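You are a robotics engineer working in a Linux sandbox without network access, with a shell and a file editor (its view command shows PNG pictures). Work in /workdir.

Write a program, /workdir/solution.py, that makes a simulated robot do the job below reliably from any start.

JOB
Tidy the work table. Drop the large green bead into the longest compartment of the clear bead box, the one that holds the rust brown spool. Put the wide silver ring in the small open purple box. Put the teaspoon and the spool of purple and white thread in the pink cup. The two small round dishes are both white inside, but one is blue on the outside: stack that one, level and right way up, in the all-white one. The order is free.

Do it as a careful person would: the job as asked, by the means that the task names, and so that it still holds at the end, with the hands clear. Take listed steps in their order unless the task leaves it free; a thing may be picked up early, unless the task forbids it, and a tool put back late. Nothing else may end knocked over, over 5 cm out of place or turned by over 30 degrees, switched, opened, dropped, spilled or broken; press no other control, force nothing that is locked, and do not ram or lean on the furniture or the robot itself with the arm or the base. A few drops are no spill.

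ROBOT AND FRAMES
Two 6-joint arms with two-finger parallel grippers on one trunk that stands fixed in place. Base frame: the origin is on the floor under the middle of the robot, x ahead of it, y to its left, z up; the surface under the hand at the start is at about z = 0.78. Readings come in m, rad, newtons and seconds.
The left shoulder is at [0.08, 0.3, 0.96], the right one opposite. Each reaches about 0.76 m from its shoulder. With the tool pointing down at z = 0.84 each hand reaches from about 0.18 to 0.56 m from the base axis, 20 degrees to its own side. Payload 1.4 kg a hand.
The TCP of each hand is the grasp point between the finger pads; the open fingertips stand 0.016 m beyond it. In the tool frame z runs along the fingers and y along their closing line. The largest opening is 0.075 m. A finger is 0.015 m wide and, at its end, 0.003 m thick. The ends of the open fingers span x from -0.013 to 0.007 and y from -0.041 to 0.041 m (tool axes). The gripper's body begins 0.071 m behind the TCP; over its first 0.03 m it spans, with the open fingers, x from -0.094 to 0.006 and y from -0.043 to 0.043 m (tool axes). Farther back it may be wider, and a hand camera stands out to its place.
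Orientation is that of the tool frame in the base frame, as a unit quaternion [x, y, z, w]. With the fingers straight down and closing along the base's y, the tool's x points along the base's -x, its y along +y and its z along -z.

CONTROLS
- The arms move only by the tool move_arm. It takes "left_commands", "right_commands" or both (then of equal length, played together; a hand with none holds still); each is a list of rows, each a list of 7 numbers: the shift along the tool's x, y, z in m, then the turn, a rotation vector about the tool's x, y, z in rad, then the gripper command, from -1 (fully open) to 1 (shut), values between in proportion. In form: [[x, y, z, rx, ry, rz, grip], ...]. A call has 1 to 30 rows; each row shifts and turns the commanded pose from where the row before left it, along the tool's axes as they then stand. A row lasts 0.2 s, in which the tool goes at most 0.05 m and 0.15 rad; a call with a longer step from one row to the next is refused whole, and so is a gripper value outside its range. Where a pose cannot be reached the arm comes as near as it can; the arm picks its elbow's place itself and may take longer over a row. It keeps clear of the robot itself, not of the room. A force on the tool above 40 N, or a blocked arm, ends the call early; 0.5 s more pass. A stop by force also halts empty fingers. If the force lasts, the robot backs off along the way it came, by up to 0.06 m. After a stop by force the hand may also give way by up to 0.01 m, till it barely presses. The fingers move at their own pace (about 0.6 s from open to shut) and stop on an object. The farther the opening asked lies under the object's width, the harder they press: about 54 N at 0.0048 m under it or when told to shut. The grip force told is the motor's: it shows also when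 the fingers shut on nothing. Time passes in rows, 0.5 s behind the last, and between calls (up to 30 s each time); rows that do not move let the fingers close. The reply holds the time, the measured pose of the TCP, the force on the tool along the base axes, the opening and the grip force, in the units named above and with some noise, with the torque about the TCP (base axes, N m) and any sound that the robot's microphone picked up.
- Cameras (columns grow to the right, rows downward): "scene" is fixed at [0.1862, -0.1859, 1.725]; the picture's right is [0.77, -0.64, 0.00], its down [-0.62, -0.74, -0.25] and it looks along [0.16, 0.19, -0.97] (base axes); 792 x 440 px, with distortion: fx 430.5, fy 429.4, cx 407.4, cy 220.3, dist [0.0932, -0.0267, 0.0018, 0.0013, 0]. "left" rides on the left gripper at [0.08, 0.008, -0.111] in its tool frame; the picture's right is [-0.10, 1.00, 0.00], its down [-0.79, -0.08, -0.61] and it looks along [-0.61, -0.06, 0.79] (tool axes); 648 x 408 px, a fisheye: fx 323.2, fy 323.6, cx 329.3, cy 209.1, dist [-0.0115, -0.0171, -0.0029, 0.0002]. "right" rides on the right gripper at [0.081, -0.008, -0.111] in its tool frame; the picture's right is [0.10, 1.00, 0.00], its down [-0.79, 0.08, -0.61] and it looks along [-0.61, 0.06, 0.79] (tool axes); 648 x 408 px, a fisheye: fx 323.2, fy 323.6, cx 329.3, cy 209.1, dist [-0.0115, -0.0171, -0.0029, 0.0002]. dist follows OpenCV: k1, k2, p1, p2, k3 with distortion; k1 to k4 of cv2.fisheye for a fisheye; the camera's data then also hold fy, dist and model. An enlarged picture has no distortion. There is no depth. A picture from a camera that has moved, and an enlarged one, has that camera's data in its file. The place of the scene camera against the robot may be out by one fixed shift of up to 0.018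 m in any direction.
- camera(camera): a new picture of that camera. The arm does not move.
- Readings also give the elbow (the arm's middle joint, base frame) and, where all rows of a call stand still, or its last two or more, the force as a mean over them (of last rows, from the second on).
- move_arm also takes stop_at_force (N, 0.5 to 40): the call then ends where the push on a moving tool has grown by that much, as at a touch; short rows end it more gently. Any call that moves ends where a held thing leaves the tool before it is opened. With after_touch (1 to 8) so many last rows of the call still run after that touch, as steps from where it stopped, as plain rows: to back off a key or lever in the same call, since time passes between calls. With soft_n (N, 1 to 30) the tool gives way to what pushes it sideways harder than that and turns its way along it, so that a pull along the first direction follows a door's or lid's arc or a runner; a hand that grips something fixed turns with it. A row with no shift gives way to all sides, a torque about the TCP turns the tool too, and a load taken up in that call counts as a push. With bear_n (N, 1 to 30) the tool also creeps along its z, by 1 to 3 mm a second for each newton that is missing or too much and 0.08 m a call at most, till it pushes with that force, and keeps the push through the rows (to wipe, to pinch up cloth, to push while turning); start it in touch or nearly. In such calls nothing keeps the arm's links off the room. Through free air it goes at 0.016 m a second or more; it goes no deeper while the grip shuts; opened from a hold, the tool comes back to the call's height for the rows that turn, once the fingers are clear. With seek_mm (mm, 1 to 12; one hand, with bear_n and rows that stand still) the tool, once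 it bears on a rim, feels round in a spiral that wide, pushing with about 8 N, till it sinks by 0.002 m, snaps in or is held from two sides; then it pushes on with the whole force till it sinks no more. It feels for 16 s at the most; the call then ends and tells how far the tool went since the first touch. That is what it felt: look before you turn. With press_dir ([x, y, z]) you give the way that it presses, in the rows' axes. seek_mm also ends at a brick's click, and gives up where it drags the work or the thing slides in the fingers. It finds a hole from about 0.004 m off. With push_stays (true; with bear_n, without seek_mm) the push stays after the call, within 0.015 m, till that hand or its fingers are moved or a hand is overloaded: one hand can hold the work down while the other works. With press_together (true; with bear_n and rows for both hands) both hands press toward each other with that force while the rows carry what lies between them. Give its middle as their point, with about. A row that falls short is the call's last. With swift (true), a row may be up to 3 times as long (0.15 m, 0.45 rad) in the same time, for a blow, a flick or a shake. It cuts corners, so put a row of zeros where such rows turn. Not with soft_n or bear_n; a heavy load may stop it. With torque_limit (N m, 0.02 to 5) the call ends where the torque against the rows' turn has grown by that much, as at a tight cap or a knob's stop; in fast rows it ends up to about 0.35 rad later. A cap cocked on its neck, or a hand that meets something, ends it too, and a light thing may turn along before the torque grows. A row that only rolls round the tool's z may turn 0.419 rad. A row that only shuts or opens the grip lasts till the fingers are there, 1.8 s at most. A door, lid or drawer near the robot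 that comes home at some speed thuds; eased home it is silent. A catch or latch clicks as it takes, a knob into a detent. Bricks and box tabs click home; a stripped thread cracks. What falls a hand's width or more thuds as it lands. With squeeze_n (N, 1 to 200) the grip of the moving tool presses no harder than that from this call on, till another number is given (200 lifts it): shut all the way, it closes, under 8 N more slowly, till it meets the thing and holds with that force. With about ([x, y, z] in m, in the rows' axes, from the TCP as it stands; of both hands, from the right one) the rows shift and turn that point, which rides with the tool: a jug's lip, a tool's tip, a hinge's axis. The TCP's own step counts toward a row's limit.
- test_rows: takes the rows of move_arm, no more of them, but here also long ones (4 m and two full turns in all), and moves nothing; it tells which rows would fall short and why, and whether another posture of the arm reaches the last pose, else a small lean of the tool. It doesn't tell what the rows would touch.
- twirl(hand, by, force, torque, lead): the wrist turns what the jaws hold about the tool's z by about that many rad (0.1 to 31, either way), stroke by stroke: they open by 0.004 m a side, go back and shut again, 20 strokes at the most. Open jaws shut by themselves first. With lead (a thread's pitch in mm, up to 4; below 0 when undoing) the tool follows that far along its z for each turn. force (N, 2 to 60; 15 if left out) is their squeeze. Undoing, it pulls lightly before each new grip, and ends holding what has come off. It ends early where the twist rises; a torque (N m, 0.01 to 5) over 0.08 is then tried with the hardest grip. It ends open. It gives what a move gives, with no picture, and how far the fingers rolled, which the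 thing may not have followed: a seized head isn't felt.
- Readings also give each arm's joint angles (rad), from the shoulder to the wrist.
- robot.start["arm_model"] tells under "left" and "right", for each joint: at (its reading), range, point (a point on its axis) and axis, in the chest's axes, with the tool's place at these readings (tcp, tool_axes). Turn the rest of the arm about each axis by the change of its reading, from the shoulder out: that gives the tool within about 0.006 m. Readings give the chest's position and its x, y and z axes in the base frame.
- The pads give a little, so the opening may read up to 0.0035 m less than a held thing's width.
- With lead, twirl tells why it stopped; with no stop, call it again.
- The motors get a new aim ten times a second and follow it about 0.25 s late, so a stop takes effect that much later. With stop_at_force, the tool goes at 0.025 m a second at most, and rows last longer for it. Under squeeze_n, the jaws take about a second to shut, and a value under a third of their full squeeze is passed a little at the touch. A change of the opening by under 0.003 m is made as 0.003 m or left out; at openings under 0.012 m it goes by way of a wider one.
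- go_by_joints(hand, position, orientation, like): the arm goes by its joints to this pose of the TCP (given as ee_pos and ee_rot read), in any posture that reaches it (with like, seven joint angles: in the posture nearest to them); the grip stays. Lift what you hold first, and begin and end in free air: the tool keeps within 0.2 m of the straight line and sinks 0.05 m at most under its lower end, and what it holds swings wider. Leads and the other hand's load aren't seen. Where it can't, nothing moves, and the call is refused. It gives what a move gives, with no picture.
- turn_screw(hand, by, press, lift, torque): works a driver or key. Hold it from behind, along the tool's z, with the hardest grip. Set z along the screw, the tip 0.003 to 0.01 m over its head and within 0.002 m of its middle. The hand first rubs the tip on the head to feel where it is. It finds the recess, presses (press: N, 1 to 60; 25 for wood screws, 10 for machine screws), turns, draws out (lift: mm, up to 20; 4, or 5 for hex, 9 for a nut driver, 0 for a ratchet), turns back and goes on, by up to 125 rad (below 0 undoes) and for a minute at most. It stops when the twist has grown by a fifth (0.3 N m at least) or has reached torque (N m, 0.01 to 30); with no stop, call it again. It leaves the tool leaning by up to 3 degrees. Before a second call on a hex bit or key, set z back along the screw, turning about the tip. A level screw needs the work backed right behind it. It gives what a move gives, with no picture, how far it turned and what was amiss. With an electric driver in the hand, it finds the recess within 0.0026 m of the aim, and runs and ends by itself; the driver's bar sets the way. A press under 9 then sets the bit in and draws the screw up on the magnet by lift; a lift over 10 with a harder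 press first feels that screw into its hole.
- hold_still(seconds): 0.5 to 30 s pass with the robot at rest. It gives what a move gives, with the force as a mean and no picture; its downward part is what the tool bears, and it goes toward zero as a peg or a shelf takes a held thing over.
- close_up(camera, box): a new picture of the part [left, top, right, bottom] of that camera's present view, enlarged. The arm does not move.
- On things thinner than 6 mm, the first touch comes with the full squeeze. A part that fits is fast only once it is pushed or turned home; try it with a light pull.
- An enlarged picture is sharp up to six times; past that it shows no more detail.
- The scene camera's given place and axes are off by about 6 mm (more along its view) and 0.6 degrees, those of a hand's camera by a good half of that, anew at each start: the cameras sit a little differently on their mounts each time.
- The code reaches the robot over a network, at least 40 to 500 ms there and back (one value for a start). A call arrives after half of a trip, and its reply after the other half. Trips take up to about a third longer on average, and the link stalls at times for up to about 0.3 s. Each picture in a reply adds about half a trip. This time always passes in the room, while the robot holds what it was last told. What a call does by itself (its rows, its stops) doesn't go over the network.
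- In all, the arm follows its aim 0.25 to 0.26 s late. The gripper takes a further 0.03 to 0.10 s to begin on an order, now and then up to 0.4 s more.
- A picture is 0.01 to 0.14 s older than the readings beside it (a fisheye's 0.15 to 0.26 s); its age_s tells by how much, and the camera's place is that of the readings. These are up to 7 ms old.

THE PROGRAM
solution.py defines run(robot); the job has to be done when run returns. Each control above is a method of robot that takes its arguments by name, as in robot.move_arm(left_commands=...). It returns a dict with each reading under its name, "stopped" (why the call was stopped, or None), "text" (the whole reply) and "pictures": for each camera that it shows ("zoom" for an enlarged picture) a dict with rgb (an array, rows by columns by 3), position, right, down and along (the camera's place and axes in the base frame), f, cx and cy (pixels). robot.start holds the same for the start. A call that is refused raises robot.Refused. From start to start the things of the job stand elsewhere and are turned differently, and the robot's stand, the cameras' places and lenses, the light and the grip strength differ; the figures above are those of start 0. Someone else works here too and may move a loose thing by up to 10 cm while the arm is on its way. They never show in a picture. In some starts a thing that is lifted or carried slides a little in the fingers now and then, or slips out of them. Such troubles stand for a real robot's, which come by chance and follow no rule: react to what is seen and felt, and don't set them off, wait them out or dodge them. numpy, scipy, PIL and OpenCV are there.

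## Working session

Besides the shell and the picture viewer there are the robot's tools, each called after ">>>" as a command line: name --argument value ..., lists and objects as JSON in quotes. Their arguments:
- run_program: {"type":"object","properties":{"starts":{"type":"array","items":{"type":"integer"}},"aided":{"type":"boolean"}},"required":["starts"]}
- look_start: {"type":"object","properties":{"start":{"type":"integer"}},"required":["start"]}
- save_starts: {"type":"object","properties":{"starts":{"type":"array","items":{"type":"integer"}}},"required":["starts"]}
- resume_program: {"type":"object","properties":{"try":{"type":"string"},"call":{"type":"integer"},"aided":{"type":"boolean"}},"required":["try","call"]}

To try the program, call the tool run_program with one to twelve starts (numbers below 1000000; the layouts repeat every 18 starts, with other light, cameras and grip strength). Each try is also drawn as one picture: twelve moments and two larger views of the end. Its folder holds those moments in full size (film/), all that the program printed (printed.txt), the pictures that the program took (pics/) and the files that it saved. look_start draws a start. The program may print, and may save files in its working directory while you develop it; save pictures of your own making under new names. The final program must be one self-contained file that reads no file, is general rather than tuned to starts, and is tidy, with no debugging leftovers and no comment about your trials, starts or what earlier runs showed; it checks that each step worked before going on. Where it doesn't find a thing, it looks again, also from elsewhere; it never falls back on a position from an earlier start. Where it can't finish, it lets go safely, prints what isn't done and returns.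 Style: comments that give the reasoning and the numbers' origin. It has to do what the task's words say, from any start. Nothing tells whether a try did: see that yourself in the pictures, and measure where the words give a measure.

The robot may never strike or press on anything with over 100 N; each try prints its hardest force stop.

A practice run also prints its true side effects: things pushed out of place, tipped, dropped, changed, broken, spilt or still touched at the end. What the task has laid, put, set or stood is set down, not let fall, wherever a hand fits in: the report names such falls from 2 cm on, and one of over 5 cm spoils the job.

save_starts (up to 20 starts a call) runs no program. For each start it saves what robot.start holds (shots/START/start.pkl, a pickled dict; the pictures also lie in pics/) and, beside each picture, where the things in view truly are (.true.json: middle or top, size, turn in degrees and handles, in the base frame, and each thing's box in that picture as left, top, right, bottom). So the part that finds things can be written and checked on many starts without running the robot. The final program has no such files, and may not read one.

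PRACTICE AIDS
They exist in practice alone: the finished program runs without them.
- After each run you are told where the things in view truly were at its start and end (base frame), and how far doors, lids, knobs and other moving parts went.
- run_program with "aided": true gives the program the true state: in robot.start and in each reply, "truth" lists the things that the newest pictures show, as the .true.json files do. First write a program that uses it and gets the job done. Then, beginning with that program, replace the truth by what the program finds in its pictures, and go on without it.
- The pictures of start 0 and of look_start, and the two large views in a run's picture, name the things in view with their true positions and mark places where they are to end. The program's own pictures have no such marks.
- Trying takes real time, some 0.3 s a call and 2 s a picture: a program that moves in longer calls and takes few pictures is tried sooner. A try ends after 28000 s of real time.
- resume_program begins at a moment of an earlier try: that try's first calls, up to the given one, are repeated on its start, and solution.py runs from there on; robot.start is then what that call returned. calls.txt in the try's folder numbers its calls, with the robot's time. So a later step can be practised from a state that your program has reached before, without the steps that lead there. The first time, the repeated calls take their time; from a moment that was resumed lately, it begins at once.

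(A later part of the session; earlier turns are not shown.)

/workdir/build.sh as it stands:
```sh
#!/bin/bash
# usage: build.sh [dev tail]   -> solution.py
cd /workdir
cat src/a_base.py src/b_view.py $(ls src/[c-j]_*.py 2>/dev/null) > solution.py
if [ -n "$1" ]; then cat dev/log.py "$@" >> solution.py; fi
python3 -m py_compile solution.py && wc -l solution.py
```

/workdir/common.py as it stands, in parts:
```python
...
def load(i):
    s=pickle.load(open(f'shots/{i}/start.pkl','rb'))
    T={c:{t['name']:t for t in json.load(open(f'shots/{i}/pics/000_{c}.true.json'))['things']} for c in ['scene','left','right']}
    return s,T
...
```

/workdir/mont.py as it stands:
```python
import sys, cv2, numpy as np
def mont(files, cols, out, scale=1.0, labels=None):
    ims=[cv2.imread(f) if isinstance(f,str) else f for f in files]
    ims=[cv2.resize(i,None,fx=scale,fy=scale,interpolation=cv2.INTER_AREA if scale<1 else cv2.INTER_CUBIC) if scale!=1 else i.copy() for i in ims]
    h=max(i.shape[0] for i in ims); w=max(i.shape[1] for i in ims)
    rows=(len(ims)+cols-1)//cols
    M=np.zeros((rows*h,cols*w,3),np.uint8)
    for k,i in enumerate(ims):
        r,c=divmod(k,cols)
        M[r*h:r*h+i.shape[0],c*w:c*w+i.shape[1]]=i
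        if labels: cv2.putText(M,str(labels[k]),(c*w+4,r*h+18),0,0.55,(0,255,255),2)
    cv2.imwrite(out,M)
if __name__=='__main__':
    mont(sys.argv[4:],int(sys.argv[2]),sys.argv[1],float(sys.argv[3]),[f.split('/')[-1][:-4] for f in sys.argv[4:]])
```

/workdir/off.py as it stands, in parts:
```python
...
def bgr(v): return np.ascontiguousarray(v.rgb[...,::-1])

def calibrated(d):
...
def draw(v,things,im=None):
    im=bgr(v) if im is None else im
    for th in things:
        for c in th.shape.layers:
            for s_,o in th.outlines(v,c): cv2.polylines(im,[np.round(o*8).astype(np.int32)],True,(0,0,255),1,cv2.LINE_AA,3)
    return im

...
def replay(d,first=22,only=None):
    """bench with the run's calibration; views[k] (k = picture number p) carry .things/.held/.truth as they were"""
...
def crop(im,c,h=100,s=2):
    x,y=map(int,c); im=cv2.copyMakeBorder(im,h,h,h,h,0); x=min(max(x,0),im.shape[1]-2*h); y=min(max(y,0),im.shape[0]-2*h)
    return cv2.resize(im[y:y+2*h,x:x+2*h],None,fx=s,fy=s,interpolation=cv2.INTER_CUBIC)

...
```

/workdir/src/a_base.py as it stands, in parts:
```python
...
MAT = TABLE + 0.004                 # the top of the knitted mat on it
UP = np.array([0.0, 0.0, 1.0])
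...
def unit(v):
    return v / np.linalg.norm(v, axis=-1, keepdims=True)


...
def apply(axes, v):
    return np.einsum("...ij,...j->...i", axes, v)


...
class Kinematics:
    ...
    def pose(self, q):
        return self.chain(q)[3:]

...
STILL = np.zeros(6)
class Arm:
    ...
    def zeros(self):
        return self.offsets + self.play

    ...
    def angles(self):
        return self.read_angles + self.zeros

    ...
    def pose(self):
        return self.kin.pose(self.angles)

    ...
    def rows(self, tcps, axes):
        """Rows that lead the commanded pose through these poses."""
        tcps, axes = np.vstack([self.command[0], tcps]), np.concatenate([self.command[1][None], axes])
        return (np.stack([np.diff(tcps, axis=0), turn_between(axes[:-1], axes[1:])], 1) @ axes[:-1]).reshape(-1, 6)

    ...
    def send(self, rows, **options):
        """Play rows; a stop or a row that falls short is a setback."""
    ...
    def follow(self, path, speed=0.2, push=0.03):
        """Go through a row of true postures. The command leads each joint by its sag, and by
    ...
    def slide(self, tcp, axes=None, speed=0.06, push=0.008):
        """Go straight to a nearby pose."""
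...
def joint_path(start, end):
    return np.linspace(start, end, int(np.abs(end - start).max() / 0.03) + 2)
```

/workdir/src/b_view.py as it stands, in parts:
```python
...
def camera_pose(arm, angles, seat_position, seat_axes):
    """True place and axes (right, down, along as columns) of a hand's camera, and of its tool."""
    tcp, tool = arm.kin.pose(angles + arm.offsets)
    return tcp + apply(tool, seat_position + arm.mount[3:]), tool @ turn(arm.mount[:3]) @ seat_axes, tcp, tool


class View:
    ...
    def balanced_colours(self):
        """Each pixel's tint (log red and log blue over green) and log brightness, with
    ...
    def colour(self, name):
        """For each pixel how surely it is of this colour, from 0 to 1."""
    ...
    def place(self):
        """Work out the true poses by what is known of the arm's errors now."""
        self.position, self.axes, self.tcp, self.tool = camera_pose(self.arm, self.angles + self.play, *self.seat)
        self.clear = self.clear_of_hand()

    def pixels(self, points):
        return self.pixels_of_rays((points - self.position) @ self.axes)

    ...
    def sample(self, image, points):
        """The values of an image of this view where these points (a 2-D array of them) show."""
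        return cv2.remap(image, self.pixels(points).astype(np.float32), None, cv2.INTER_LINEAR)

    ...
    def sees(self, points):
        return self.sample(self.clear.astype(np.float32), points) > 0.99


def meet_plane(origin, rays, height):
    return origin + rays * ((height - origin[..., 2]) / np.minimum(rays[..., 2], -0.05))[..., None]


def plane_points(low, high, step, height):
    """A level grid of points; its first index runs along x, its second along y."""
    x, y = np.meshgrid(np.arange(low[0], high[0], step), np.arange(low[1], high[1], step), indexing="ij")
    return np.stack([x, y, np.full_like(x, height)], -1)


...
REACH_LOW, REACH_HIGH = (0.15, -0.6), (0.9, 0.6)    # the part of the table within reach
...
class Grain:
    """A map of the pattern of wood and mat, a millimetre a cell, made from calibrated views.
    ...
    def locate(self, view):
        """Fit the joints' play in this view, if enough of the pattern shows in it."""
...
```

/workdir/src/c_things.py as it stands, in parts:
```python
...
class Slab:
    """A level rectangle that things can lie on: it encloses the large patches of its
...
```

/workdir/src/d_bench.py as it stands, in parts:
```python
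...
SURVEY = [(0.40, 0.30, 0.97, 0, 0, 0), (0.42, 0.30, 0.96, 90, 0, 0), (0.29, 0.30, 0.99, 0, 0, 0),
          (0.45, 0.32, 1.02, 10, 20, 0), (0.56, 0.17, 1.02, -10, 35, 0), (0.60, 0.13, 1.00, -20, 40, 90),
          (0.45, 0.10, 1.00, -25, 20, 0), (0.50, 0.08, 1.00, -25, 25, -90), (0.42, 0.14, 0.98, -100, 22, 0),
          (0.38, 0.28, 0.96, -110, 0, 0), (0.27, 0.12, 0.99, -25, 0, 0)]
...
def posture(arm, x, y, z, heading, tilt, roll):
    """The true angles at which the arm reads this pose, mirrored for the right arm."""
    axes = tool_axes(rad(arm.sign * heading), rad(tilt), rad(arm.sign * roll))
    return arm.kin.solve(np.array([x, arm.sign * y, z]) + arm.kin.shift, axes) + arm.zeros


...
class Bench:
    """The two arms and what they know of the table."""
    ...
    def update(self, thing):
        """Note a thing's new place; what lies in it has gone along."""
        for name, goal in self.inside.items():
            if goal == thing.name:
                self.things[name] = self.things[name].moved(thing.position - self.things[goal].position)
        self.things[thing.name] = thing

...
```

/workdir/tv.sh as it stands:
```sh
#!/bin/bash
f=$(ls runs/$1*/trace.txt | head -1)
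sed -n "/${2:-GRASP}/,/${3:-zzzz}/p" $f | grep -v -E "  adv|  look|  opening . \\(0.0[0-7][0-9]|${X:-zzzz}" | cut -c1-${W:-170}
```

View /workdir/v/s.png

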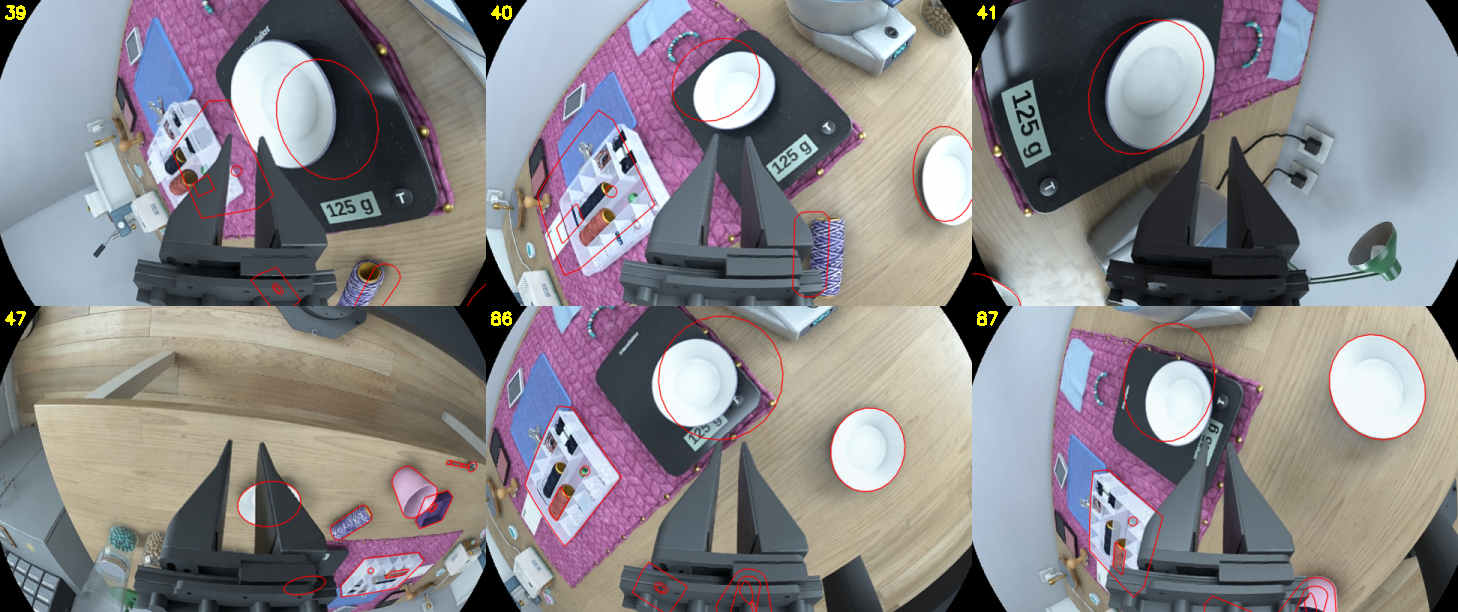

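```bash
cd /workdir && cat > t22.py <<'E'
import pickle,numpy as np
log=pickle.load(open('runs/013_start7/log.pkl','rb'))
for name,n,kw,r in log:
    if name!='note' and 138<=n<=150:
        print(n,name,r.get('t'),len(kw.get('right_commands',[])),[ (k,v.get('age_s')) for k,v in r.get('pictures',{}).items()], r.get('right_joint angles'))
        if name=='camera' and n==143: print(r['text'][:600]); print(r.keys())
        if name=='move_arm' and n in(142,145): print(np.round(kw['right_commands'][-5:],3))
E
python3 t22.py; sed -n 138,152p runs/013_start7/calls.txt | cut -c1-150
```

```text
138 move_arm 264.1 9 [] [0.401, 0.723, 0.0, 1.424, 0.08, 1.677, -1.428]
139 test_rows None 19 [] None
140 move_arm 269.3 21 [] [-0.798, 0.227, 0.0, 1.6, 1.318, 1.581, -0.11]
141 test_rows None 19 [] None
142 move_arm 275.6 26 [] [0.279, 1.196, 0.0, 0.506, 0.508, 1.271, -1.801]
[[-0.034 -0.012  0.017  0.027 -0.049 -0.122  0.547]
 [-0.034 -0.014  0.018  0.031 -0.048 -0.122  0.547]
 [-0.004  0.     0.033  0.042 -0.009 -0.05   0.547]
 [ 0.005  0.007  0.02   0.023  0.006 -0.008  0.547]
 [ 0.     0.     0.     0.     0.     0.     0.547]]
143 camera None 0 [('right', 0.219)] None
taken
dict_keys(['stopped', 'text', 'taken', 'truth', 'pictures'])
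144 test_rows None 19 [] None
145 move_arm 279.2 9 [] [0.628, 0.977, 0.0, 0.993, 0.536, 2.253, -1.81]
[[-0.01   0.007 -0.012 -0.055  0.106 -0.049  0.547]
 [-0.008  0.006 -0.016 -0.047  0.108 -0.053  0.547]
 [-0.006  0.005 -0.019 -0.038  0.109 -0.056  0.547]
 [-0.002  0.002 -0.011 -0.016  0.055 -0.029  0.547]
 [ 0.     0.     0.     0.     0.     0.     0.547]]
146 camera None 0 [('right', 0.213)] None
147 test_rows None 19 [] None
148 move_arm 287.1 30 [] [0.281, 0.99, 0.0, 0.768, 0.545, 1.787, 1.742]
149 move_arm 288.4 3 [] [0.278, 1.155, 0.0, 0.661, 0.424, 1.782, 1.796]
150 camera None 0 [('right', 0.215)] None
138 264.1 s move_arm
139 264.4 s test_rows
140 269.3 s move_arm
141 269.6 s test_rows
142 275.6 s move_arm
143 275.8 s camera
144 276.6 s test_rows
145 279.2 s move_arm
146 279.4 s camera
147 280.4 s test_rows
148 287.1 s move_arm
149 288.4 s move_arm
150 288.7 s camera
151 289.6 s test_rows
152 294.3 s move_arm
```

```bash
cd /workdir && cat > t23.py <<'E'
exec(open('off.py').read())
d='runs/013_start7'
B,V=replay(d,0,list(range(1,23))+[39,40,41,86,87,38])
log,arms,views,T=calibrated(d)
pts=plane_points(REACH_LOW,REACH_HIGH,0.001,MAT)
sift=cv2.SIFT_create(4000)
def feats(v):
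    g=v.sample(v.rgb.mean(2).astype(np.float32),pts); m=(v.sees(pts)&(unit(v.position-pts)[...,2]>0.4)&(v.sample(v.colour('mat')+v.colour('wood'),pts)>0.5)).astype(np.uint8)
    k,dsc=sift.detectAndCompute(cv2.createCLAHE(3,(12,12)).apply(g.astype(np.uint8)),m)
    return np.array([pts[int(round(p.pt[1])),int(round(p.pt[0]))] for p in k]),dsc
F=[feats(v) for v in views[11:]]; F=[f for f in F if f[1] is not None]
P=np.concatenate([f[0] for f in F]); D=np.concatenate([f[1] for f in F])
for k in (38,39,40,41,86):
    v=V[k]; v.play=np.zeros(6); v.place(); p,dsc=feats(v)
    m=[a for a,b in cv2.BFMatcher().knnMatch(dsc,D,k=2) if a.distance<0.9*b.distance]
    a=p[[x.queryIdx for x in m]]; b=P[[x.trainIdx for x in m]]; ok=np.linalg.norm(a-b,axis=1)<0.08; a,b=a[ok],b[ok]
    H,inl=cv2.findHomography(a[:,:2]*1000,b[:,:2]*1000,cv2.RANSAC,3.0); inl=inl.ravel()>0; a,b=a[inl],b[inl]
    rays=unit((a-v.position)@v.axes)
    def gaps(x):
        po,ax,_,_=camera_pose(v.arm,v.angles+x,*v.seat); return np.append((meet_plane(po,rays@ax.T,b[:,2])-b)[:,:2].ravel()/0.002,x/0.05)
    r=least_squares(gaps,np.zeros(6),loss='soft_l1'); print(k,len(a),(1000*r.x).round(0),np.std(r.fun).round(2),v.angles.round(2))
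print(B.arms[1].kin.limits, B.arms[1].offsets)
E
python3 t23.py
```

```text
38 36 [ 2. -3. -3. 20.  1. -5.] 0.45 [ 0.4   0.91  1.32  0.    1.67 -1.43]
39 29 [ 6. 19. 33. 56. 16. -7.] 0.65 [ 0.28  1.2   0.51  0.51  1.27 -1.8 ]
40 154 [ -3. -15. -42. -12.  -0.  -6.] 0.54 [ 0.63  0.98  0.99  0.54  2.25 -1.81]Traceback (most recent call last):
  File "/workdir/t23.py", line 17, in <module>
    H,inl=cv2.findHomography(a[:,:2]*1000,b[:,:2]*1000,cv2.RANSAC,3.0); inl=inl.ravel()>0; a,b=a[inl],b[inl]
          ~~~~~~~~~~~~~~~~~~^^^^^^^^^^^^^^^^^^^^^^^^^^^^^^^^^^^^^^^^^^
cv2.error: OpenCV(4.12.0) /io/opencv/modules/calib3d/src/fundam.cpp:390: error: (-28:Unknown error code -28) The input arrays should have at least 4 corresponding point sets to calculate Homography in function 'findHomography'
```

```bash
cd /workdir && cat > t24.py <<'E'
exec(open('off.py').read())
for d in sorted(glob.glob('runs/013*')):
    log=pickle.load(open(d+'/log.pkl','rb')); rd=dict(log[0][3]); k=0; S={'left':[],'right':[]}; rows=[]
    for name,n,kw,r in log[1:]:
        if name=='move_arm': rd.update(r); last=kw
        if name=='camera':
            k+=1; c=kw['camera']; p=r['pictures'][c]; R=Rotation.from_quat(rd[c+'_ee_rot']).as_matrix()
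            s=(np.array(p['position'])-rd[c+'_ee_pos'])@R; S[c].append(s); rows.append([k,c,s,rd[c+'_joint angles'][3],None])
        if name=='note' and r[0]=='play': rows[-1][-1]=r[1]
    M={c:np.median(S[c],0) for c in S}
    print(d,len(rows),'moved>1mm or unlocated:')
    for k,c,s,e,pl in rows:
        dv=1000*np.linalg.norm(s-M[c])
        if dv>1.5 or (pl is not None and (not pl.any() or abs(pl[1:4].sum())>0.02)): print('  ',k,c[0],'%.1f'%dv,'elbow %.2f'%e,None if pl is None else (1000*pl).round())
E
python3 t24.py
```

```text
runs/013_start12 74 moved>1mm or unlocated:
   6 l 1.6 elbow 1.24 None
   13 r 2.4 elbow 1.49 None
   17 r 2.5 elbow 1.24 None
   19 r 1.8 elbow 1.24 None
   20 r 2.0 elbow 1.26 None
   21 r 2.4 elbow 1.74 None
   41 r 1.8 elbow 2.17 [-6. -5.  8.  1. -9.  0.]
   42 r 1.7 elbow 2.14 [-4. -8.  9.  1. -6.  2.]
   48 r 2.2 elbow 1.72 [-1. -1.  3. -4. 14.  2.]
   49 r 2.5 elbow 1.88 [-0. -1.  3. -4. 13. -1.]
   50 r 2.6 elbow 1.96 [ 3. -8.  8. -7. 11. -3.]
   51 r 2.3 elbow 2.21 None
   52 r 1.5 elbow 1.79 [ 1. -6.  4. -0.  8. -0.]
   54 r 2.0 elbow 2.04 [-6. -5.  3. -1.  1. -7.]
   55 r 2.2 elbow 2.17 [-2. -7.  6. -2. -0. -6.]
   56 r 1.6 elbow 1.45 [-2. -1.  3. -0.  0.  5.]
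   58 r 1.6 elbow 1.45 [ 1. -3.  6. -1.  1.  7.]
   61 r 2.0 elbow 2.47 [-3. -8.  7.  3. -5. -4.]
   62 r 2.1 elbow 1.44 [  3.   4.  -5.   4.  -4. -10.]
   65 l 1.8 elbow 1.38 [0. 0. 0. 0. 0. 0.]
   66 r 2.0 elbow 0.98 [-5. -2.  1. -3. -3. -0.]
   67 l 1.3 elbow 1.33 [0. 0. 0. 0. 0. 0.]
   68 r 2.0 elbow 0.98 [-5. -2.  1. -3. -3.  0.]
   69 l 1.3 elbow 1.37 [0. 0. 0. 0. 0. 0.]
   70 r 2.1 elbow 0.98 [-5. -1.  1. -3. -4. -1.]
   71 l 1.2 elbow 1.48 [0. 0. 0. 0. 0. 0.]
   72 r 2.1 elbow 0.98 [-6. -2.  2. -3. -4. -2.]
   74 r 1.7 elbow 0.98 [-3. -2.  2. -4. -2.  0.]
runs/013_start16 97 moved>1mm or unlocated:
   13 r 2.1 elbow 1.50 None
   17 r 2.2 elbow 1.27 None
   19 r 1.6 elbow 1.23 None
   20 r 1.8 elbow 1.27 None
   21 r 2.1 elbow 1.74 None
   23 r 1.9 elbow 1.20 [-2. -2.  7. -4.  6. -3.]
   24 r 1.9 elbow 1.43 [ -5.  -5.  17. -12.   6.  -5.]
   39 r 1.9 elbow 2.26 [ -3. -10.   8.   7.  -7.  -0.]
   41 r 2.1 elbow 0.56 [ 2.  2. 23.  0.  2. -1.]
   42 r 4.6 elbow 1.23 [ -0.  -7.  -6. -13.  -3.  -1.]
   44 r 1.6 elbow 2.28 [  1. -14.  11.   5.  -1.  -4.]
   50 r 2.2 elbow 2.19 [-4. -8.  7. -1.  8. -2.]
   51 r 2.2 elbow 2.39 [-8. -5.  6.  2.  5. -7.]
   52 r 1.8 elbow 1.76 [ 3. -3.  1. -6.  3. -3.]
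   53 l 0.9 elbow 1.10 [14. 10. 10.  1. 13. 12.]
   54 r 1.9 elbow 1.80 [-1. -4.  3. -6.  2. -5.]
   56 r 2.1 elbow 1.82 None
   57 r 1.6 elbow 1.69 [ 1.  3. -3.  1. -4. -8.]
   59 r 1.6 elbow 2.27 [-3. -4. 12.  4.  9. -8.]
   60 r 2.0 elbow 2.44 [ -5.  -5.  13.   4.   8. -11.]
   63 r 1.7 elbow 2.15 [-2. -5. 12.  2. 13. -6.]
   64 r 1.6 elbow 2.30 [ -3.  -5.  11.   3.  10. -10.]
   65 r 1.9 elbow 1.90 [ -2.  -7.  16. -10.   3.  -4.]
   67 r 1.9 elbow 1.94 [  3.  -8.  17. -14.   2.  -9.]
   69 r 1.6 elbow 1.96 [  1.  -8.  17. -16.   1. -12.]
   71 r 2.0 elbow 2.03 [ -5.  -9.  17. -18.   2. -15.]
   73 r 1.7 elbow 2.10 None
   82 r 2.0 elbow 1.32 [ 1. -4.  3. -3.  1.  0.]
   91 r 1.6 elbow 1.28 [-0.  0.  2. -4.  1. -5.]
   97 r 1.9 elbow 1.47 [-1. -6.  2.  4. -1. -3.]
runs/013_start2 136 moved>1mm or unlocated:
   13 r 2.1 elbow 1.50 None
   20 r 2.2 elbow 1.26 None
   21 r 2.4 elbow 1.74 None
   22 r 1.7 elbow 1.58 None
   42 r 2.3 elbow 1.26 [ 2. -4.  6. -4.  3. -4.]
   57 r 2.0 elbow 1.46 [-1.  1.  4.  1. -5. -2.]
   58 r 2.1 elbow 1.35 [-1.  1.  4.  4. -3. -3.]
   59 r 1.6 elbow 2.58 [-1. -7.  4.  4. -7. -3.]
   60 r 1.9 elbow 2.73 [-1. -9.  7.  3.  0. -1.]
   61 r 1.8 elbow 2.75 None
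   62 r 1.8 elbow 2.25 [ 0. -4.  6. -0. -2. -1.]
   63 r 1.8 elbow 2.05 [-3. -3.  3.  3. -6. -1.]
   64 r 1.5 elbow 1.36 [-1. -3.  8. -5.  3. -0.]
   66 r 2.6 elbow 1.86 [ 1. -2.  1. -8. -6. -2.]
   67 r 2.7 elbow 2.11 None
   68 r 1.5 elbow 1.62 [-7.  2.  1. -8. -0. -8.]
   70 r 2.3 elbow 1.78 [  1.   0.   3. -11.  -1.   7.]
   79 r 2.6 elbow 1.24 [ 2. -3.  3. -1.  4. -4.]
   85 r 1.6 elbow 1.21 [-4.  1.  6. -3. -1. -6.]
   97 r 2.5 elbow 1.26 [ 1. -3.  3. -2.  3. -4.]
   105 r 2.0 elbow 1.82 [ 1. -1. -2. -5. -3.  4.]
   108 r 2.2 elbow 1.77 [ -0.  -1.   3. -11.  -2.   5.]
   117 r 2.5 elbow 1.23 [ 1. -4.  4. -1.  4. -5.]
   119 r 1.5 elbow 1.63 [-7.  2.  1. -9. -1. -9.]
   121 r 2.0 elbow 1.79 [  0.   1.   3. -12.  -1.   6.]
   130 r 2.1 elbow 1.26 [ 1. -3.  3. -2.  4. -4.]
runs/013_start7 98 moved>1mm or unlocated:
   26 l 0.8 elbow 0.69 [0. 0. 0. 0. 0. 0.]
   39 r 7.3 elbow 0.51 [0. 0. 0. 0. 0. 0.]
   40 r 1.8 elbow 0.99 [0. 0. 0. 0. 0. 0.]
   41 r 0.7 elbow 0.66 [0. 0. 0. 0. 0. 0.]
   50 r 1.6 elbow 1.28 [ 5. -4.  6. -4.  8.  1.]
   74 l 0.7 elbow 1.99 [0. 0. 0. 0. 0. 0.]
   76 l 0.8 elbow 2.02 [0. 0. 0. 0. 0. 0.]
   78 l 0.6 elbow 2.01 [0. 0. 0. 0. 0. 0.]
   80 l 0.3 elbow 2.08 [0. 0. 0. 0. 0. 0.]
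```

```bash
cd /workdir && cat > solution.py <<'E'
import numpy as np, cv2
def run(robot):
    ims=[]
    for k in range(6):
        p=robot.camera(camera='right')['pictures']['right']; ims.append(cv2.cvtColor(p['rgb'],cv2.COLOR_RGB2GRAY).astype(np.float32))
        print(k,np.round(p['position'],4),np.round(p['along'],3),p['age_s'])
        if k>=2:
            r=robot.hold_still(seconds=0.5); print(r['t'],r['right_joint angles'])
    for im in ims: print(np.round(cv2.phaseCorrelate(im[:180,120:520],ims[-1][:180,120:520])[0],1))
E
```

```text
(no output)
```

>>> resume_program --try "013_start7" --call 142

```text
start 7: the program ran to its end; ended at 283 s after 10 calls; force stops 0; side effects: none; picture: runs/015_start7/film.png
truly, at the start (base frame, m): large green ceramic bead middle [0.592, 0.144, 0.787], turned 160.0 degrees; long cell of the bead box top [0.76, 0.2, 0.786], turned -90.0 degrees; wide silver ring middle [0.515, 0.29, 0.783], turned 28.0 degrees; flat bracelet box middle [0.5, 0.206, 0.793], turned 108.0 degrees; bead spoon middle [0.364, 0.226, 0.787], turned 94.0 degrees; weighing cup middle [0.423, 0.039, 0.818], turned 104.0 degrees; spool of purple and white waxed thread middle [0.537, -0.048, 0.799], turned -37.0 degrees; dish for finished pieces middle [0.758, -0.085, 0.814], turned -90.0 degrees; trinket dish middle [0.497, -0.232, 0.792], turned 66.0 degrees; start key of the ultrasonic cleaner middle [0.683, -0.29, 0.831], slid to -0.0 (shut 0.0, open 0.002); lid middle [0.665, -0.44, 0.874], turned -90.0 degrees; jar of wooden beads middle [0.665, -0.44, 0.829], turned -90.0 degrees; bead scale tare button middle [0.654, -0.14, 0.803], slid to -0.0 (shut 0.0, open 0.002); silver flower link middle [0.709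, 0.299, 0.789], turned -114.0 degrees; silver flower link middle [0.708, 0.285, 0.787], turned -48.0 degrees; silver flower link middle [0.711, 0.307, 0.787], turned -10.0 degrees
truly, at the end (base frame, m): large green ceramic bead middle [0.757, 0.14, 0.795], turned -169.0 degrees; long cell of the bead box top [0.76, 0.2, 0.786], turned -90.0 degrees; wide silver ring middle [0.499, 0.203, 0.786], turned -162.0 degrees; flat bracelet box middle [0.5, 0.206, 0.793], turned 108.0 degrees; bead spoon middle [0.364, 0.226, 0.787], turned 94.0 degrees; weighing cup middle [0.423, 0.039, 0.818], turned 104.0 degrees; spool of purple and white waxed thread middle [0.537, -0.048, 0.799], turned -37.0 degrees; dish for finished pieces middle [0.764, -0.083, 0.814], turned -90.0 degrees; trinket dish middle [0.497, -0.232, 0.792], turned 66.0 degrees; bead scale middle [0.74, -0.085, 0.793], turned -90.0 degrees; bead scale tare button middle [0.654, -0.14, 0.803], slid to -0.0 (shut 0.0, open 0.002); lid of the ultrasonic cleaner middle [0.779, -0.29, 0.89], turned to -0.0 degrees (shut 0.0, open 102.0); ultrasonic cleaner middle [0.766, -0.29, 0.833], turned -90.0 degrees; start key of the ultrasonic cleaner middle [0.683, -0.29, 0.831], slid to -0.0 (shut 0.0, open 0.002); pale pink glass bead middle [0.728, 0.095, 0.798], turned 21.0 degrees; pale pink glass bead middle [0.708, 0.101, 0.799], turned 113.0 degrees
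truly, parts that move: start key of the ultrasonic cleaner slides from 0 (shut) to 2 (open) mm: -0 at the start, -0 to -0 on the way, -0 at the end; bead scale tare button slides from 0 (shut) to 2 (open) mm: -0 at the start, -0 to -0 on the way, -0 at the end; lid of the ultrasonic cleaner turns from 0 (shut) to 102 (open) degrees: -0 at the start, -0 to -0 on the way, -0 at the end
0 [ 0.7301 -0.2101  1.0089] [ 0.112  0.851 -0.513] 0.219
1 [ 0.7301 -0.2101  1.0094] [ 0.111  0.851 -0.513] 0.236
2 [ 0.7301 -0.2101  1.0092] [ 0.111  0.851 -0.513] 0.233
277.8 [0.279, 1.204, 0.0, 0.497, 0.52, 1.271, -1.801]
3 [ 0.7304 -0.2099  1.0127] [ 0.115  0.852 -0.51 ] 0.241
279.4 [0.279, 1.204, 0.0, 0.496, 0.52, 1.271, -1.801]
4 [ 0.7304 -0.2099  1.0127] [ 0.115  0.852 -0.51 ] 0.216
280.9 [0.279, 1.204, 0.0, 0.496, 0.52, 1.271, -1.801]
5 [ 0.7304 -0.2098  1.0127] [ 0.115  0.852 -0.51 ] 0.234
282.5 [0.279, 1.204, 0.0, 0.496, 0.52, 1.271, -1.801]
[39.4 -0.4]
[33.2 -0.2]
[17.5  0.1]
[0.1 0. ]
[0. 0.]
[0. 0.]
```

>>> resume_program --try "013_start7" --call 145

```text
start 7: the program ran to its end; ended at 286 s after 10 calls; force stops 0; side effects: none; picture: runs/016_start7/film.png
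truly, at the start (base frame, m): large green ceramic bead middle [0.592, 0.144, 0.787], turned 160.0 degrees; long cell of the bead box top [0.76, 0.2, 0.786], turned -90.0 degrees; wide silver ring middle [0.515, 0.29, 0.783], turned 28.0 degrees; flat bracelet box middle [0.5, 0.206, 0.793], turned 108.0 degrees; bead spoon middle [0.364, 0.226, 0.787], turned 94.0 degrees; weighing cup middle [0.423, 0.039, 0.818], turned 104.0 degrees; spool of purple and white waxed thread middle [0.537, -0.048, 0.799], turned -37.0 degrees; dish for finished pieces middle [0.758, -0.085, 0.814], turned -90.0 degrees; trinket dish middle [0.497, -0.232, 0.792], turned 66.0 degrees; start key of the ultrasonic cleaner middle [0.683, -0.29, 0.831], slid to -0.0 (shut 0.0, open 0.002); lid middle [0.665, -0.44, 0.874], turned -90.0 degrees; jar of wooden beads middle [0.665, -0.44, 0.829], turned -90.0 degrees; bead scale tare button middle [0.654, -0.14, 0.803], slid to -0.0 (shut 0.0, open 0.002); silver flower link middle [0.709, 0.299, 0.789], turned -114.0 degrees; silver flower link middle [0.708, 0.285, 0.787], turned -48.0 degrees; silver flower link middle [0.711, 0.307, 0.787], turned -10.0 degrees
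truly, at the end (base frame, m): large green ceramic bead middle [0.757, 0.14, 0.795], turned -169.0 degrees; long cell of the bead box top [0.76, 0.2, 0.786], turned -90.0 degrees; wide silver ring middle [0.499, 0.203, 0.786], turned -162.0 degrees; flat bracelet box middle [0.5, 0.206, 0.793], turned 108.0 degrees; bead spoon middle [0.364, 0.226, 0.787], turned 94.0 degrees; weighing cup middle [0.423, 0.039, 0.818], turned 104.0 degrees; spool of purple and white waxed thread middle [0.537, -0.048, 0.799], turned -37.0 degrees; dish for finished pieces middle [0.764, -0.083, 0.814], turned -90.0 degrees; trinket dish middle [0.497, -0.232, 0.792], turned 66.0 degrees; bead scale tare button middle [0.654, -0.14, 0.803], slid to -0.0 (shut 0.0, open 0.002); bead scale middle [0.74, -0.085, 0.793], turned -90.0 degrees; pale pink glass bead middle [0.713, 0.09, 0.791], turned -136.0 degrees; pale pink glass bead middle [0.708, 0.101, 0.799], turned 113.0 degrees; pale pink glass bead middle [0.718, 0.096, 0.798], turned -16.0 degrees; pale pink glass bead middle [0.705, 0.097, 0.791], turned -15.0 degrees; pale pink glass bead middle [0.723, 0.09, 0.791], turned 116.0 degrees
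truly, parts that move: start key of the ultrasonic cleaner slides from 0 (shut) to 2 (open) mm: -0 at the start, -0 to -0 on the way, -0 at the end; bead scale tare button slides from 0 (shut) to 2 (open) mm: -0 at the start, -0 to -0 on the way, -0 at the end; lid of the ultrasonic cleaner turns from 0 (shut) to 102 (open) degrees: -0 at the start, -0 to -0 on the way, -0 at the end
0 [ 0.5752 -0.0841  1.0567] [ 0.37   0.206 -0.906] 0.213
1 [ 0.5751 -0.0841  1.0566] [ 0.37   0.206 -0.906] 0.23
2 [ 0.5746 -0.0841  1.0544] [ 0.364  0.202 -0.909] 0.237
281.4 [0.628, 0.977, 0.0, 0.998, 0.538, 2.253, -1.81]
3 [ 0.5746 -0.0842  1.0542] [ 0.364  0.202 -0.909] 0.242
283.0 [0.628, 0.976, 0.0, 0.998, 0.538, 2.253, -1.81]
4 [ 0.5745 -0.0842  1.0542] [ 0.364  0.202 -0.909] 0.233
284.6 [0.628, 0.976, 0.0, 0.998, 0.538, 2.253, -1.81]
5 [ 0.5745 -0.0842  1.0542] [ 0.364  0.201 -0.91 ] 0.218
286.2 [0.628, 0.976, 0.0, 0.998, 0.536, 2.253, -1.81]
[-32.7 -24.3]
[-21.5 -15.5]
[-8.6 -5.1]
[-0.2 -0.1]
[-0.1 -0.1]
[0. 0.]
```

```bash
cd /workdir && cat > dev/settle.py <<'E'
def run(robot):
    B=Bench(robot); arm=B.arms[1]
    arm.slide(arm.pose[0]+0.08*UP,speed=0.15)
    def probe(tag):
        ims=[]; q0=arm.read_angles
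        for k in range(4):
            if k==3: arm.send([STILL]*3)
            p=robot.camera(camera='right')['pictures']['right']; ims.append(cv2.cvtColor(p['rgb'],cv2.COLOR_RGB2GRAY).astype(np.float32))
        print(tag,'elbow %.2f'%q0[2],[tuple(np.round(cv2.phaseCorrelate(im[:150,130:520].copy(),ims[-1][:150,130:520].copy())[0],1).tolist()) for im in ims[:3]],(1000*(arm.read_angles-q0)).round())
    for k in (1,3,4,5,7,8):
        arm.follow(joint_path(arm.intended,posture(arm,*SURVEY[k]))); probe('survey%d'%k)
    far=np.array([0.28,1.0,0.51,0.51,1.27,-1.8]); near=np.array([0.63,0.8,0.99,0.54,2.25,-1.81]); mid=np.array([0.3,0.6,1.3,0.6,1.57,0])
    for speed in (0.22,0.1):
        for tag,q in (('far',far),('near',near),('mid',mid)):
            arm.follow(joint_path(arm.intended,q),speed); probe(tag+str(speed))
E
./build.sh dev/settle.py
```

```text
2017 solution.py
```

>>> run_program --starts '[7]' --aided true

```text
start 7: the program ran to its end; ended at 82 s after 73 calls; force stops 0; side effects: none; picture: runs/017_start7/film.png
truly, at the start (base frame, m): large green ceramic bead middle [0.592, 0.144, 0.787], turned 160.0 degrees; long cell of the bead box top [0.76, 0.2, 0.786], turned -90.0 degrees; wide silver ring middle [0.515, 0.29, 0.783], turned 28.0 degrees; flat bracelet box middle [0.5, 0.206, 0.793], turned 108.0 degrees; bead spoon middle [0.364, 0.226, 0.787], turned 94.0 degrees; weighing cup middle [0.423, 0.039, 0.818], turned 104.0 degrees; spool of purple and white waxed thread middle [0.537, -0.048, 0.799], turned -37.0 degrees; dish for finished pieces middle [0.758, -0.085, 0.814], turned -90.0 degrees; trinket dish middle [0.497, -0.232, 0.792], turned 66.0 degrees; start key of the ultrasonic cleaner middle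 [0.683, -0.29, 0.831], slid to -0.0 (shut 0.0, open 0.002); lid middle [0.665, -0.44, 0.874], turned -90.0 degrees; jar of wooden beads middle [0.665, -0.44, 0.829], turned -90.0 degrees; bead scale tare button middle [0.654, -0.14, 0.803], slid to -0.0 (shut 0.0, open 0.002); silver flower link middle [0.709, 0.299, 0.789], turned -114.0 degrees; silver flower link middle [0.708, 0.285, 0.787], turned -48.0 degrees; silver flower link middle [0.711, 0.307, 0.787], turned -10.0 degrees
truly, at the end (base frame, m): large green ceramic bead middle [0.592, 0.144, 0.787], turned 160.0 degrees; long cell of the bead box top [0.76, 0.2, 0.786], turned -90.0 degrees; wide silver ring middle [0.515, 0.29, 0.783], turned 28.0 degrees; flat bracelet box middle [0.5, 0.206, 0.793], turned 108.0 degrees; bead spoon middle [0.364, 0.226, 0.787], turned 94.0 degrees; weighing cup middle [0.423, 0.039, 0.818], turned 104.0 degrees; spool of purple and white waxed thread middle [0.537, -0.048, 0.799], turned -37.0 degrees; dish for finished pieces middle [0.758, -0.085, 0.814], turned -90.0 degrees; trinket dish middle [0.497, -0.232, 0.792], turned 66.0 degrees; bead scale tare button middle [0.654, -0.14, 0.803], slid to -0.0 (shut 0.0, open 0.002); start key of the ultrasonic cleaner middle [0.683, -0.29, 0.831], slid to -0.0 (shut 0.0, open 0.002); bead scale middle [0.74, -0.085, 0.793], turned -90.0 degrees; lid of the ultrasonic cleaner middle [0.779, -0.29, 0.89], turned to -0.0 degrees (shut 0.0, open 102.0); ultrasonic cleaner middle [0.766, -0.29, 0.833], turned -90.0 degrees; lid middle [0.665, -0.44, 0.874], turned -90.0 degrees; pale pink glass bead middle [0.728, 0.095, 0.798], turned 21.0 degrees
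truly, parts that move: start key of the ultrasonic cleaner slides from 0 (shut) to 2 (open) mm: -0 at the start, -0 to -0 on the way, -0 at the end; bead scale tare button slides from 0 (shut) to 2 (open) mm: -0 at the start, -0 to -0 on the way, -0 at the end; lid of the ultrasonic cleaner turns from 0 (shut) to 102 (open) degrees: -0 at the start, -0 to -0 on the way, -0 at the end
survey1 elbow 1.49 [(0.0, -0.1), (0.0, -0.1), (0.0, -0.1)] [0. 0. 0. 0. 0. 0.]
survey3 elbow 1.29 [(-0.1, -0.2), (0.0, -0.2), (-0.0, -0.1)] [2. 0. 0. 0. 0. 2.]
survey4 elbow 0.92 [(-0.0, -0.1), (-0.0, -0.1), (-0.0, -0.1)] [ 0.  0. -2.  2.  0.  0.]
survey5 elbow 1.27 [(-0.1, -0.2), (-0.0, -0.1), (-0.0, -0.1)] [ 0.  0.  0.  0.  0. -2.]
survey7 elbow 1.24 [(-0.0, -0.1), (-0.0, -0.1), (-0.0, -0.1)] [0. 0. 0. 0. 0. 0.]
survey8 elbow 1.26 [(-0.1, -0.0), (-0.1, -0.0), (-0.1, 0.0)] [0. 0. 0. 0. 0. 0.]
far0.22 elbow 0.50 [(28.5, 0.3), (18.6, -0.1), (6.7, 3.1)] [ 0.  1. -5.  2.  0.  0.]
near0.22 elbow 0.98 [(-32.2, -19.3), (-22.6, -12.6), (-11.1, -5.8)] [0. 0. 8. 0. 0. 0.]
mid0.22 elbow 1.32 [(0.0, 0.0), (0.0, 0.0), (0.0, 0.0)] [ 0.  0.  0.  0. -1.  0.]
far0.1 elbow 0.49 [(12.1, 0.2), (0.5, 0.4), (0.1, 0.1)] [  0.   0. -12.   0.   0.   0.]
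near0.1 elbow 1.00 [(-23.6, -11.8), (-14.0, -7.7), (-0.7, -0.6)] [2. 2. 1. 2. 0. 0.]
mid0.1 elbow 1.31 [(0.0, 0.0), (0.0, 0.0), (0.0, 0.0)] [0. 0. 0. 0. 0. 0.]
```

```bash
cd /workdir && ls runs/015_start7/pics runs/016_start7/pics | tr '\n' ' '; cat > t25.py <<'E'
exec(open('off.py').read())
import json
d='runs/013_start7'
B,V=replay(d,0,[39,40])
log,arms,views,T=calibrated(d)
G=Grain(views,Slab('mat',views,MAT))
for k,run,ang in ((39,'015',[0.279,1.204,0.496,0.52,1.271,-1.801]),(40,'016',[0.628,0.976,0.998,0.536,2.253,-1.81])):
    f=sorted(glob.glob('runs/%s_start7/pics/*right.png'%run))[-1]; v=V[k]
    v.rgb=cv2.imread(f)[...,::-1].copy(); v.angles=np.array(ang); v.seat=V[40].seat; v.play=np.zeros(6); v.place(); v.tint,v.light=v.balanced_colours(); v.classes={}
    G.locate(v); print(k,f,(1000*v.play).round())
mont([draw(V[k],V[k].things.values()) for k in (39,40)],2,'v/s.png',1,['']*2)
print(arms[1].kin.limits,arms[1].offsets,arms[1].kin.bend)
E
python3 t25.py
```

```text
runs/015_start7/pics: 171_right.json 171_right.png 172_right.json 172_right.png 173_right.json 173_right.png 175_right.json 175_right.png 178_right.json 178_right.png 180_right.json 180_right.png  runs/016_start7/pics: 175_right.json 175_right.png 176_right.json 176_right.png 177_right.json 177_right.png 179_right.json 179_right.png 181_right.json 181_right.png 184_right.json 184_right.png 39 runs/015_start7/pics/180_right.png [-2. -1. 17. 27. -0. -2.]
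40 runs/016_start7/pics/184_right.png [-3.  2. 13. -4. -3. -7.]
[[-2.58309  3.01942]
 [-1.53589  2.05949]
 [ 0.03491  3.05433]
 [-1.53589  1.53589]
 [ 0.03491  3.10669]
 [-2.05949  2.05949]] [ 0.00270559  0.00436089 -0.00572899  0.06792756  0.00503256 -0.04384695] 0.24000290550738823
```

View /workdir/v/s.png

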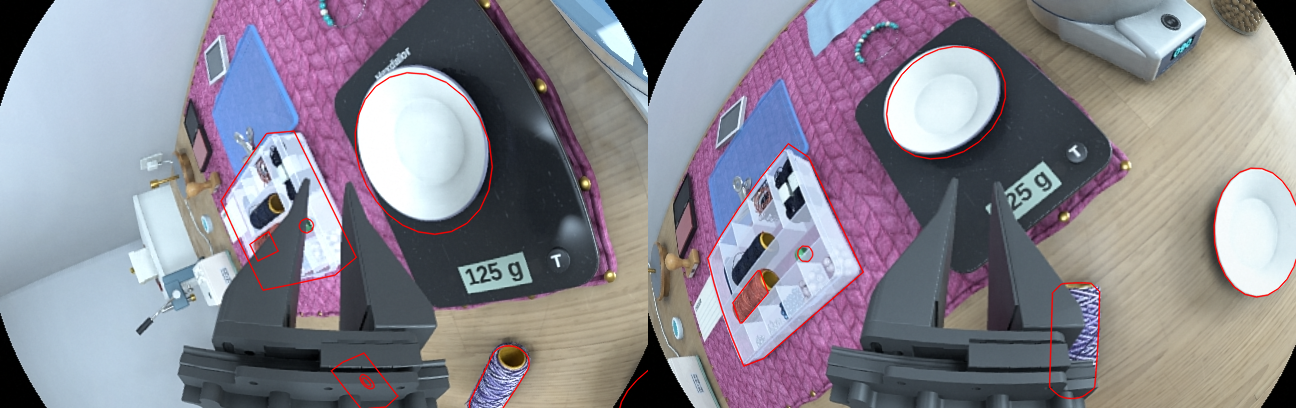

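```bash
cd /workdir && X="PLACE|prospect" W=150 ./tv.sh 013_start16 "RELEASE bead spoon\|RELEASE spoon" | head -30; X="PLACE|prospect" W=150 ./tv.sh 013_start12 "GRASP bead" "DONE bead"; grep -n "look" runs/013_start16/trace.txt | tail -26 | awk '{print $2,$3,$6}' | tr '\n' ';'
```

```text
312 p73 528.0 RELEASE spoon [ 0.389 -0.109  0.868] c0.00 s0.00 err(-0.1 1.1 1.6) -16 low0.797 tilt 94
314 p73 531.7 NO WAY right [ 0.248 -0.511  0.978] h104 t2 camz+114
319 p74 542.4 follow_up False cup [ 0.371 -0.101  0.818] c0.83 s0.82 err(-0.4 1.6 -0.5)
325 p76 551.4 follow_up True cup [ 0.37  -0.102  0.818] c0.76 s0.80 err(-0.7 0.9 -0.5)
328 p77 556.5 follow_up True cup [ 0.371 -0.103  0.818] c0.76 s0.80 err(-0.3 0.4 -0.5)
328 p77 556.5 DONE spoon False spoon [ 0.389 -0.108  0.868] c0.00 s0.00 err(-12.5 8.7 15.6) -167
330 p77 561.9 find_again spoon
336 p79 568.4 found True spoon [ 0.486 -0.196  0.791] c0.56 s0.58 err(85.2 -79.0 -60.7) 140
338 p79 573.1 GRASP spoon -inf None None cpu0
338 p79 573.1 SETBACK in take no hand can take the spoon where it lies
338 p79 573.1 find_again spoon
381 p92 631.9 found False spoon [ 0.486 -0.196  0.791] c0.56 s0.58 err(85.2 -79.0 -60.7) 140
381 p92 631.9 find_again cup
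389 p94 644.3 found True cup [ 0.37  -0.102  0.818] c0.77 s0.87 err(-0.9 0.6 -0.5)
395 p96 652.6 follow_up True cup [ 0.37  -0.103  0.818] c0.75 s0.82 err(-1.3 -0.1 -0.5)
398 p97 657.7 follow_up True cup [ 0.37  -0.103  0.818] c0.74 s0.82 err(-1.0 -0.2 -0.5)
398 p97 657.7 DONE spoon True spoon [ 0.396 -0.112  0.868] c0.00 s0.00 err(-5.2 5.1 16.5) 46
 48 p22  79.7 GRASP bead -2 left [0.451 0.172 0.797] h0 t0 camz+111 cpu4
 52 p23 115.9 follow_up True bead [0.449 0.17  0.787] c0.98 s1.00 err(-1.5 -1.2 0.0)
 54 p24 119.3 follow_up True bead [0.416 0.242 0.787] c0.97 s1.00 err(-1.7 -0.3 0.0)
 54 p24 119.3 SETBACK in take the bead is not where it was
 57 p24 127.9 find_again bead
 63 p26 134.5 found True bead [0.417 0.242 0.787] c0.99 s1.00 err(-1.4 -0.3 0.0)
 65 p26 138.7 GRASP bead -2 left [0.418 0.244 0.797] h0 t0 camz+111 cpu4
 69 p27 148.8 follow_up True bead [0.416 0.242 0.787] c0.97 s1.00 err(-1.9 -0.2 0.0)
 73 p28 154.1 follow_up True bead [0.416 0.242 0.787] c0.93 s1.00 err(-1.6 -0.2 0.0)
 77 p28 160.8   opening l (0.0, 25) 0.0171 20.4 [0.4181 0.244  0.7969]
 81 p29 169.5 follow_up True bead box [0.61  0.1   0.784] c0.79 s0.99 err(-0.5 0.3 -2.0) 0
 92 p31 185.1 RELEASE bead [0.609 0.036 0.811] c0.00 s0.00 err(0.0 -1.9 -0.9) low0.802 tilt 34
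100 p33 195.7 follow_up True bead box [0.61  0.1   0.784] c0.79 s0.99 err(-0.5 0.3 -2.0) 0
100 p33 195.7 DONE bead True bead [0.616 0.035 0.793] c0.94 s0.57 err(-0.3 -0.2 0.0)
p71 516.2 (0.1;p72 516.2 (1.4;p74 542.4 (1.3;p75 546.4 (-0.0;p76 551.4 (-2.1;p77 556.5 (-0.1;p78 565.3 (-0.0;p79 568.4 (-2.1;p80 576.4 (0.2;p81 579.8 (-0.7;p82 584.9 (0.1;p83 592.8 (0.0;p84 596.5 (-1.0;p85 599.5 (0.5;p86 603.6 (1.1;p87 607.8 (0.7;p88 616.3 (0.3;p89 620.2 (-1.2;p90 623.3 (0.1;p91 627.6 (0.8;p92 631.9 (0.6;p93 641.2 (0.2;p94 644.3 (-1.3;p95 648.1 (-2.3;p96 652.6 (-1.5;p97 657.7 (-1.0;
```

```bash
cd /workdir && cat > t26.py <<'E'
exec(open('off.py').read())
B,V=replay('runs/013_start16',0,[74,75,76,77,78,79,80])
ims=[];ims2=[]
for k in (75,76,77,78,79):
    v=V[k]; c=v.pixels(np.array([0.486,-0.196,0.79]) if k>77 else v.things['cup'].position+0.08*UP)
    ims.append(crop(draw(v,[V[80].things['spoon']]) if k>77 else bgr(v),c,75,2)); ims2.append(crop(cv2.cvtColor((np.clip(v.colour('silver'),0,1)*v.clear*255).astype(np.uint8),cv2.COLOR_GRAY2BGR),c,75,2))
mont(ims+ims2,5,'v/s.png',1,['']*10)
E
python3 t26.py
```

```text
(no output)
```

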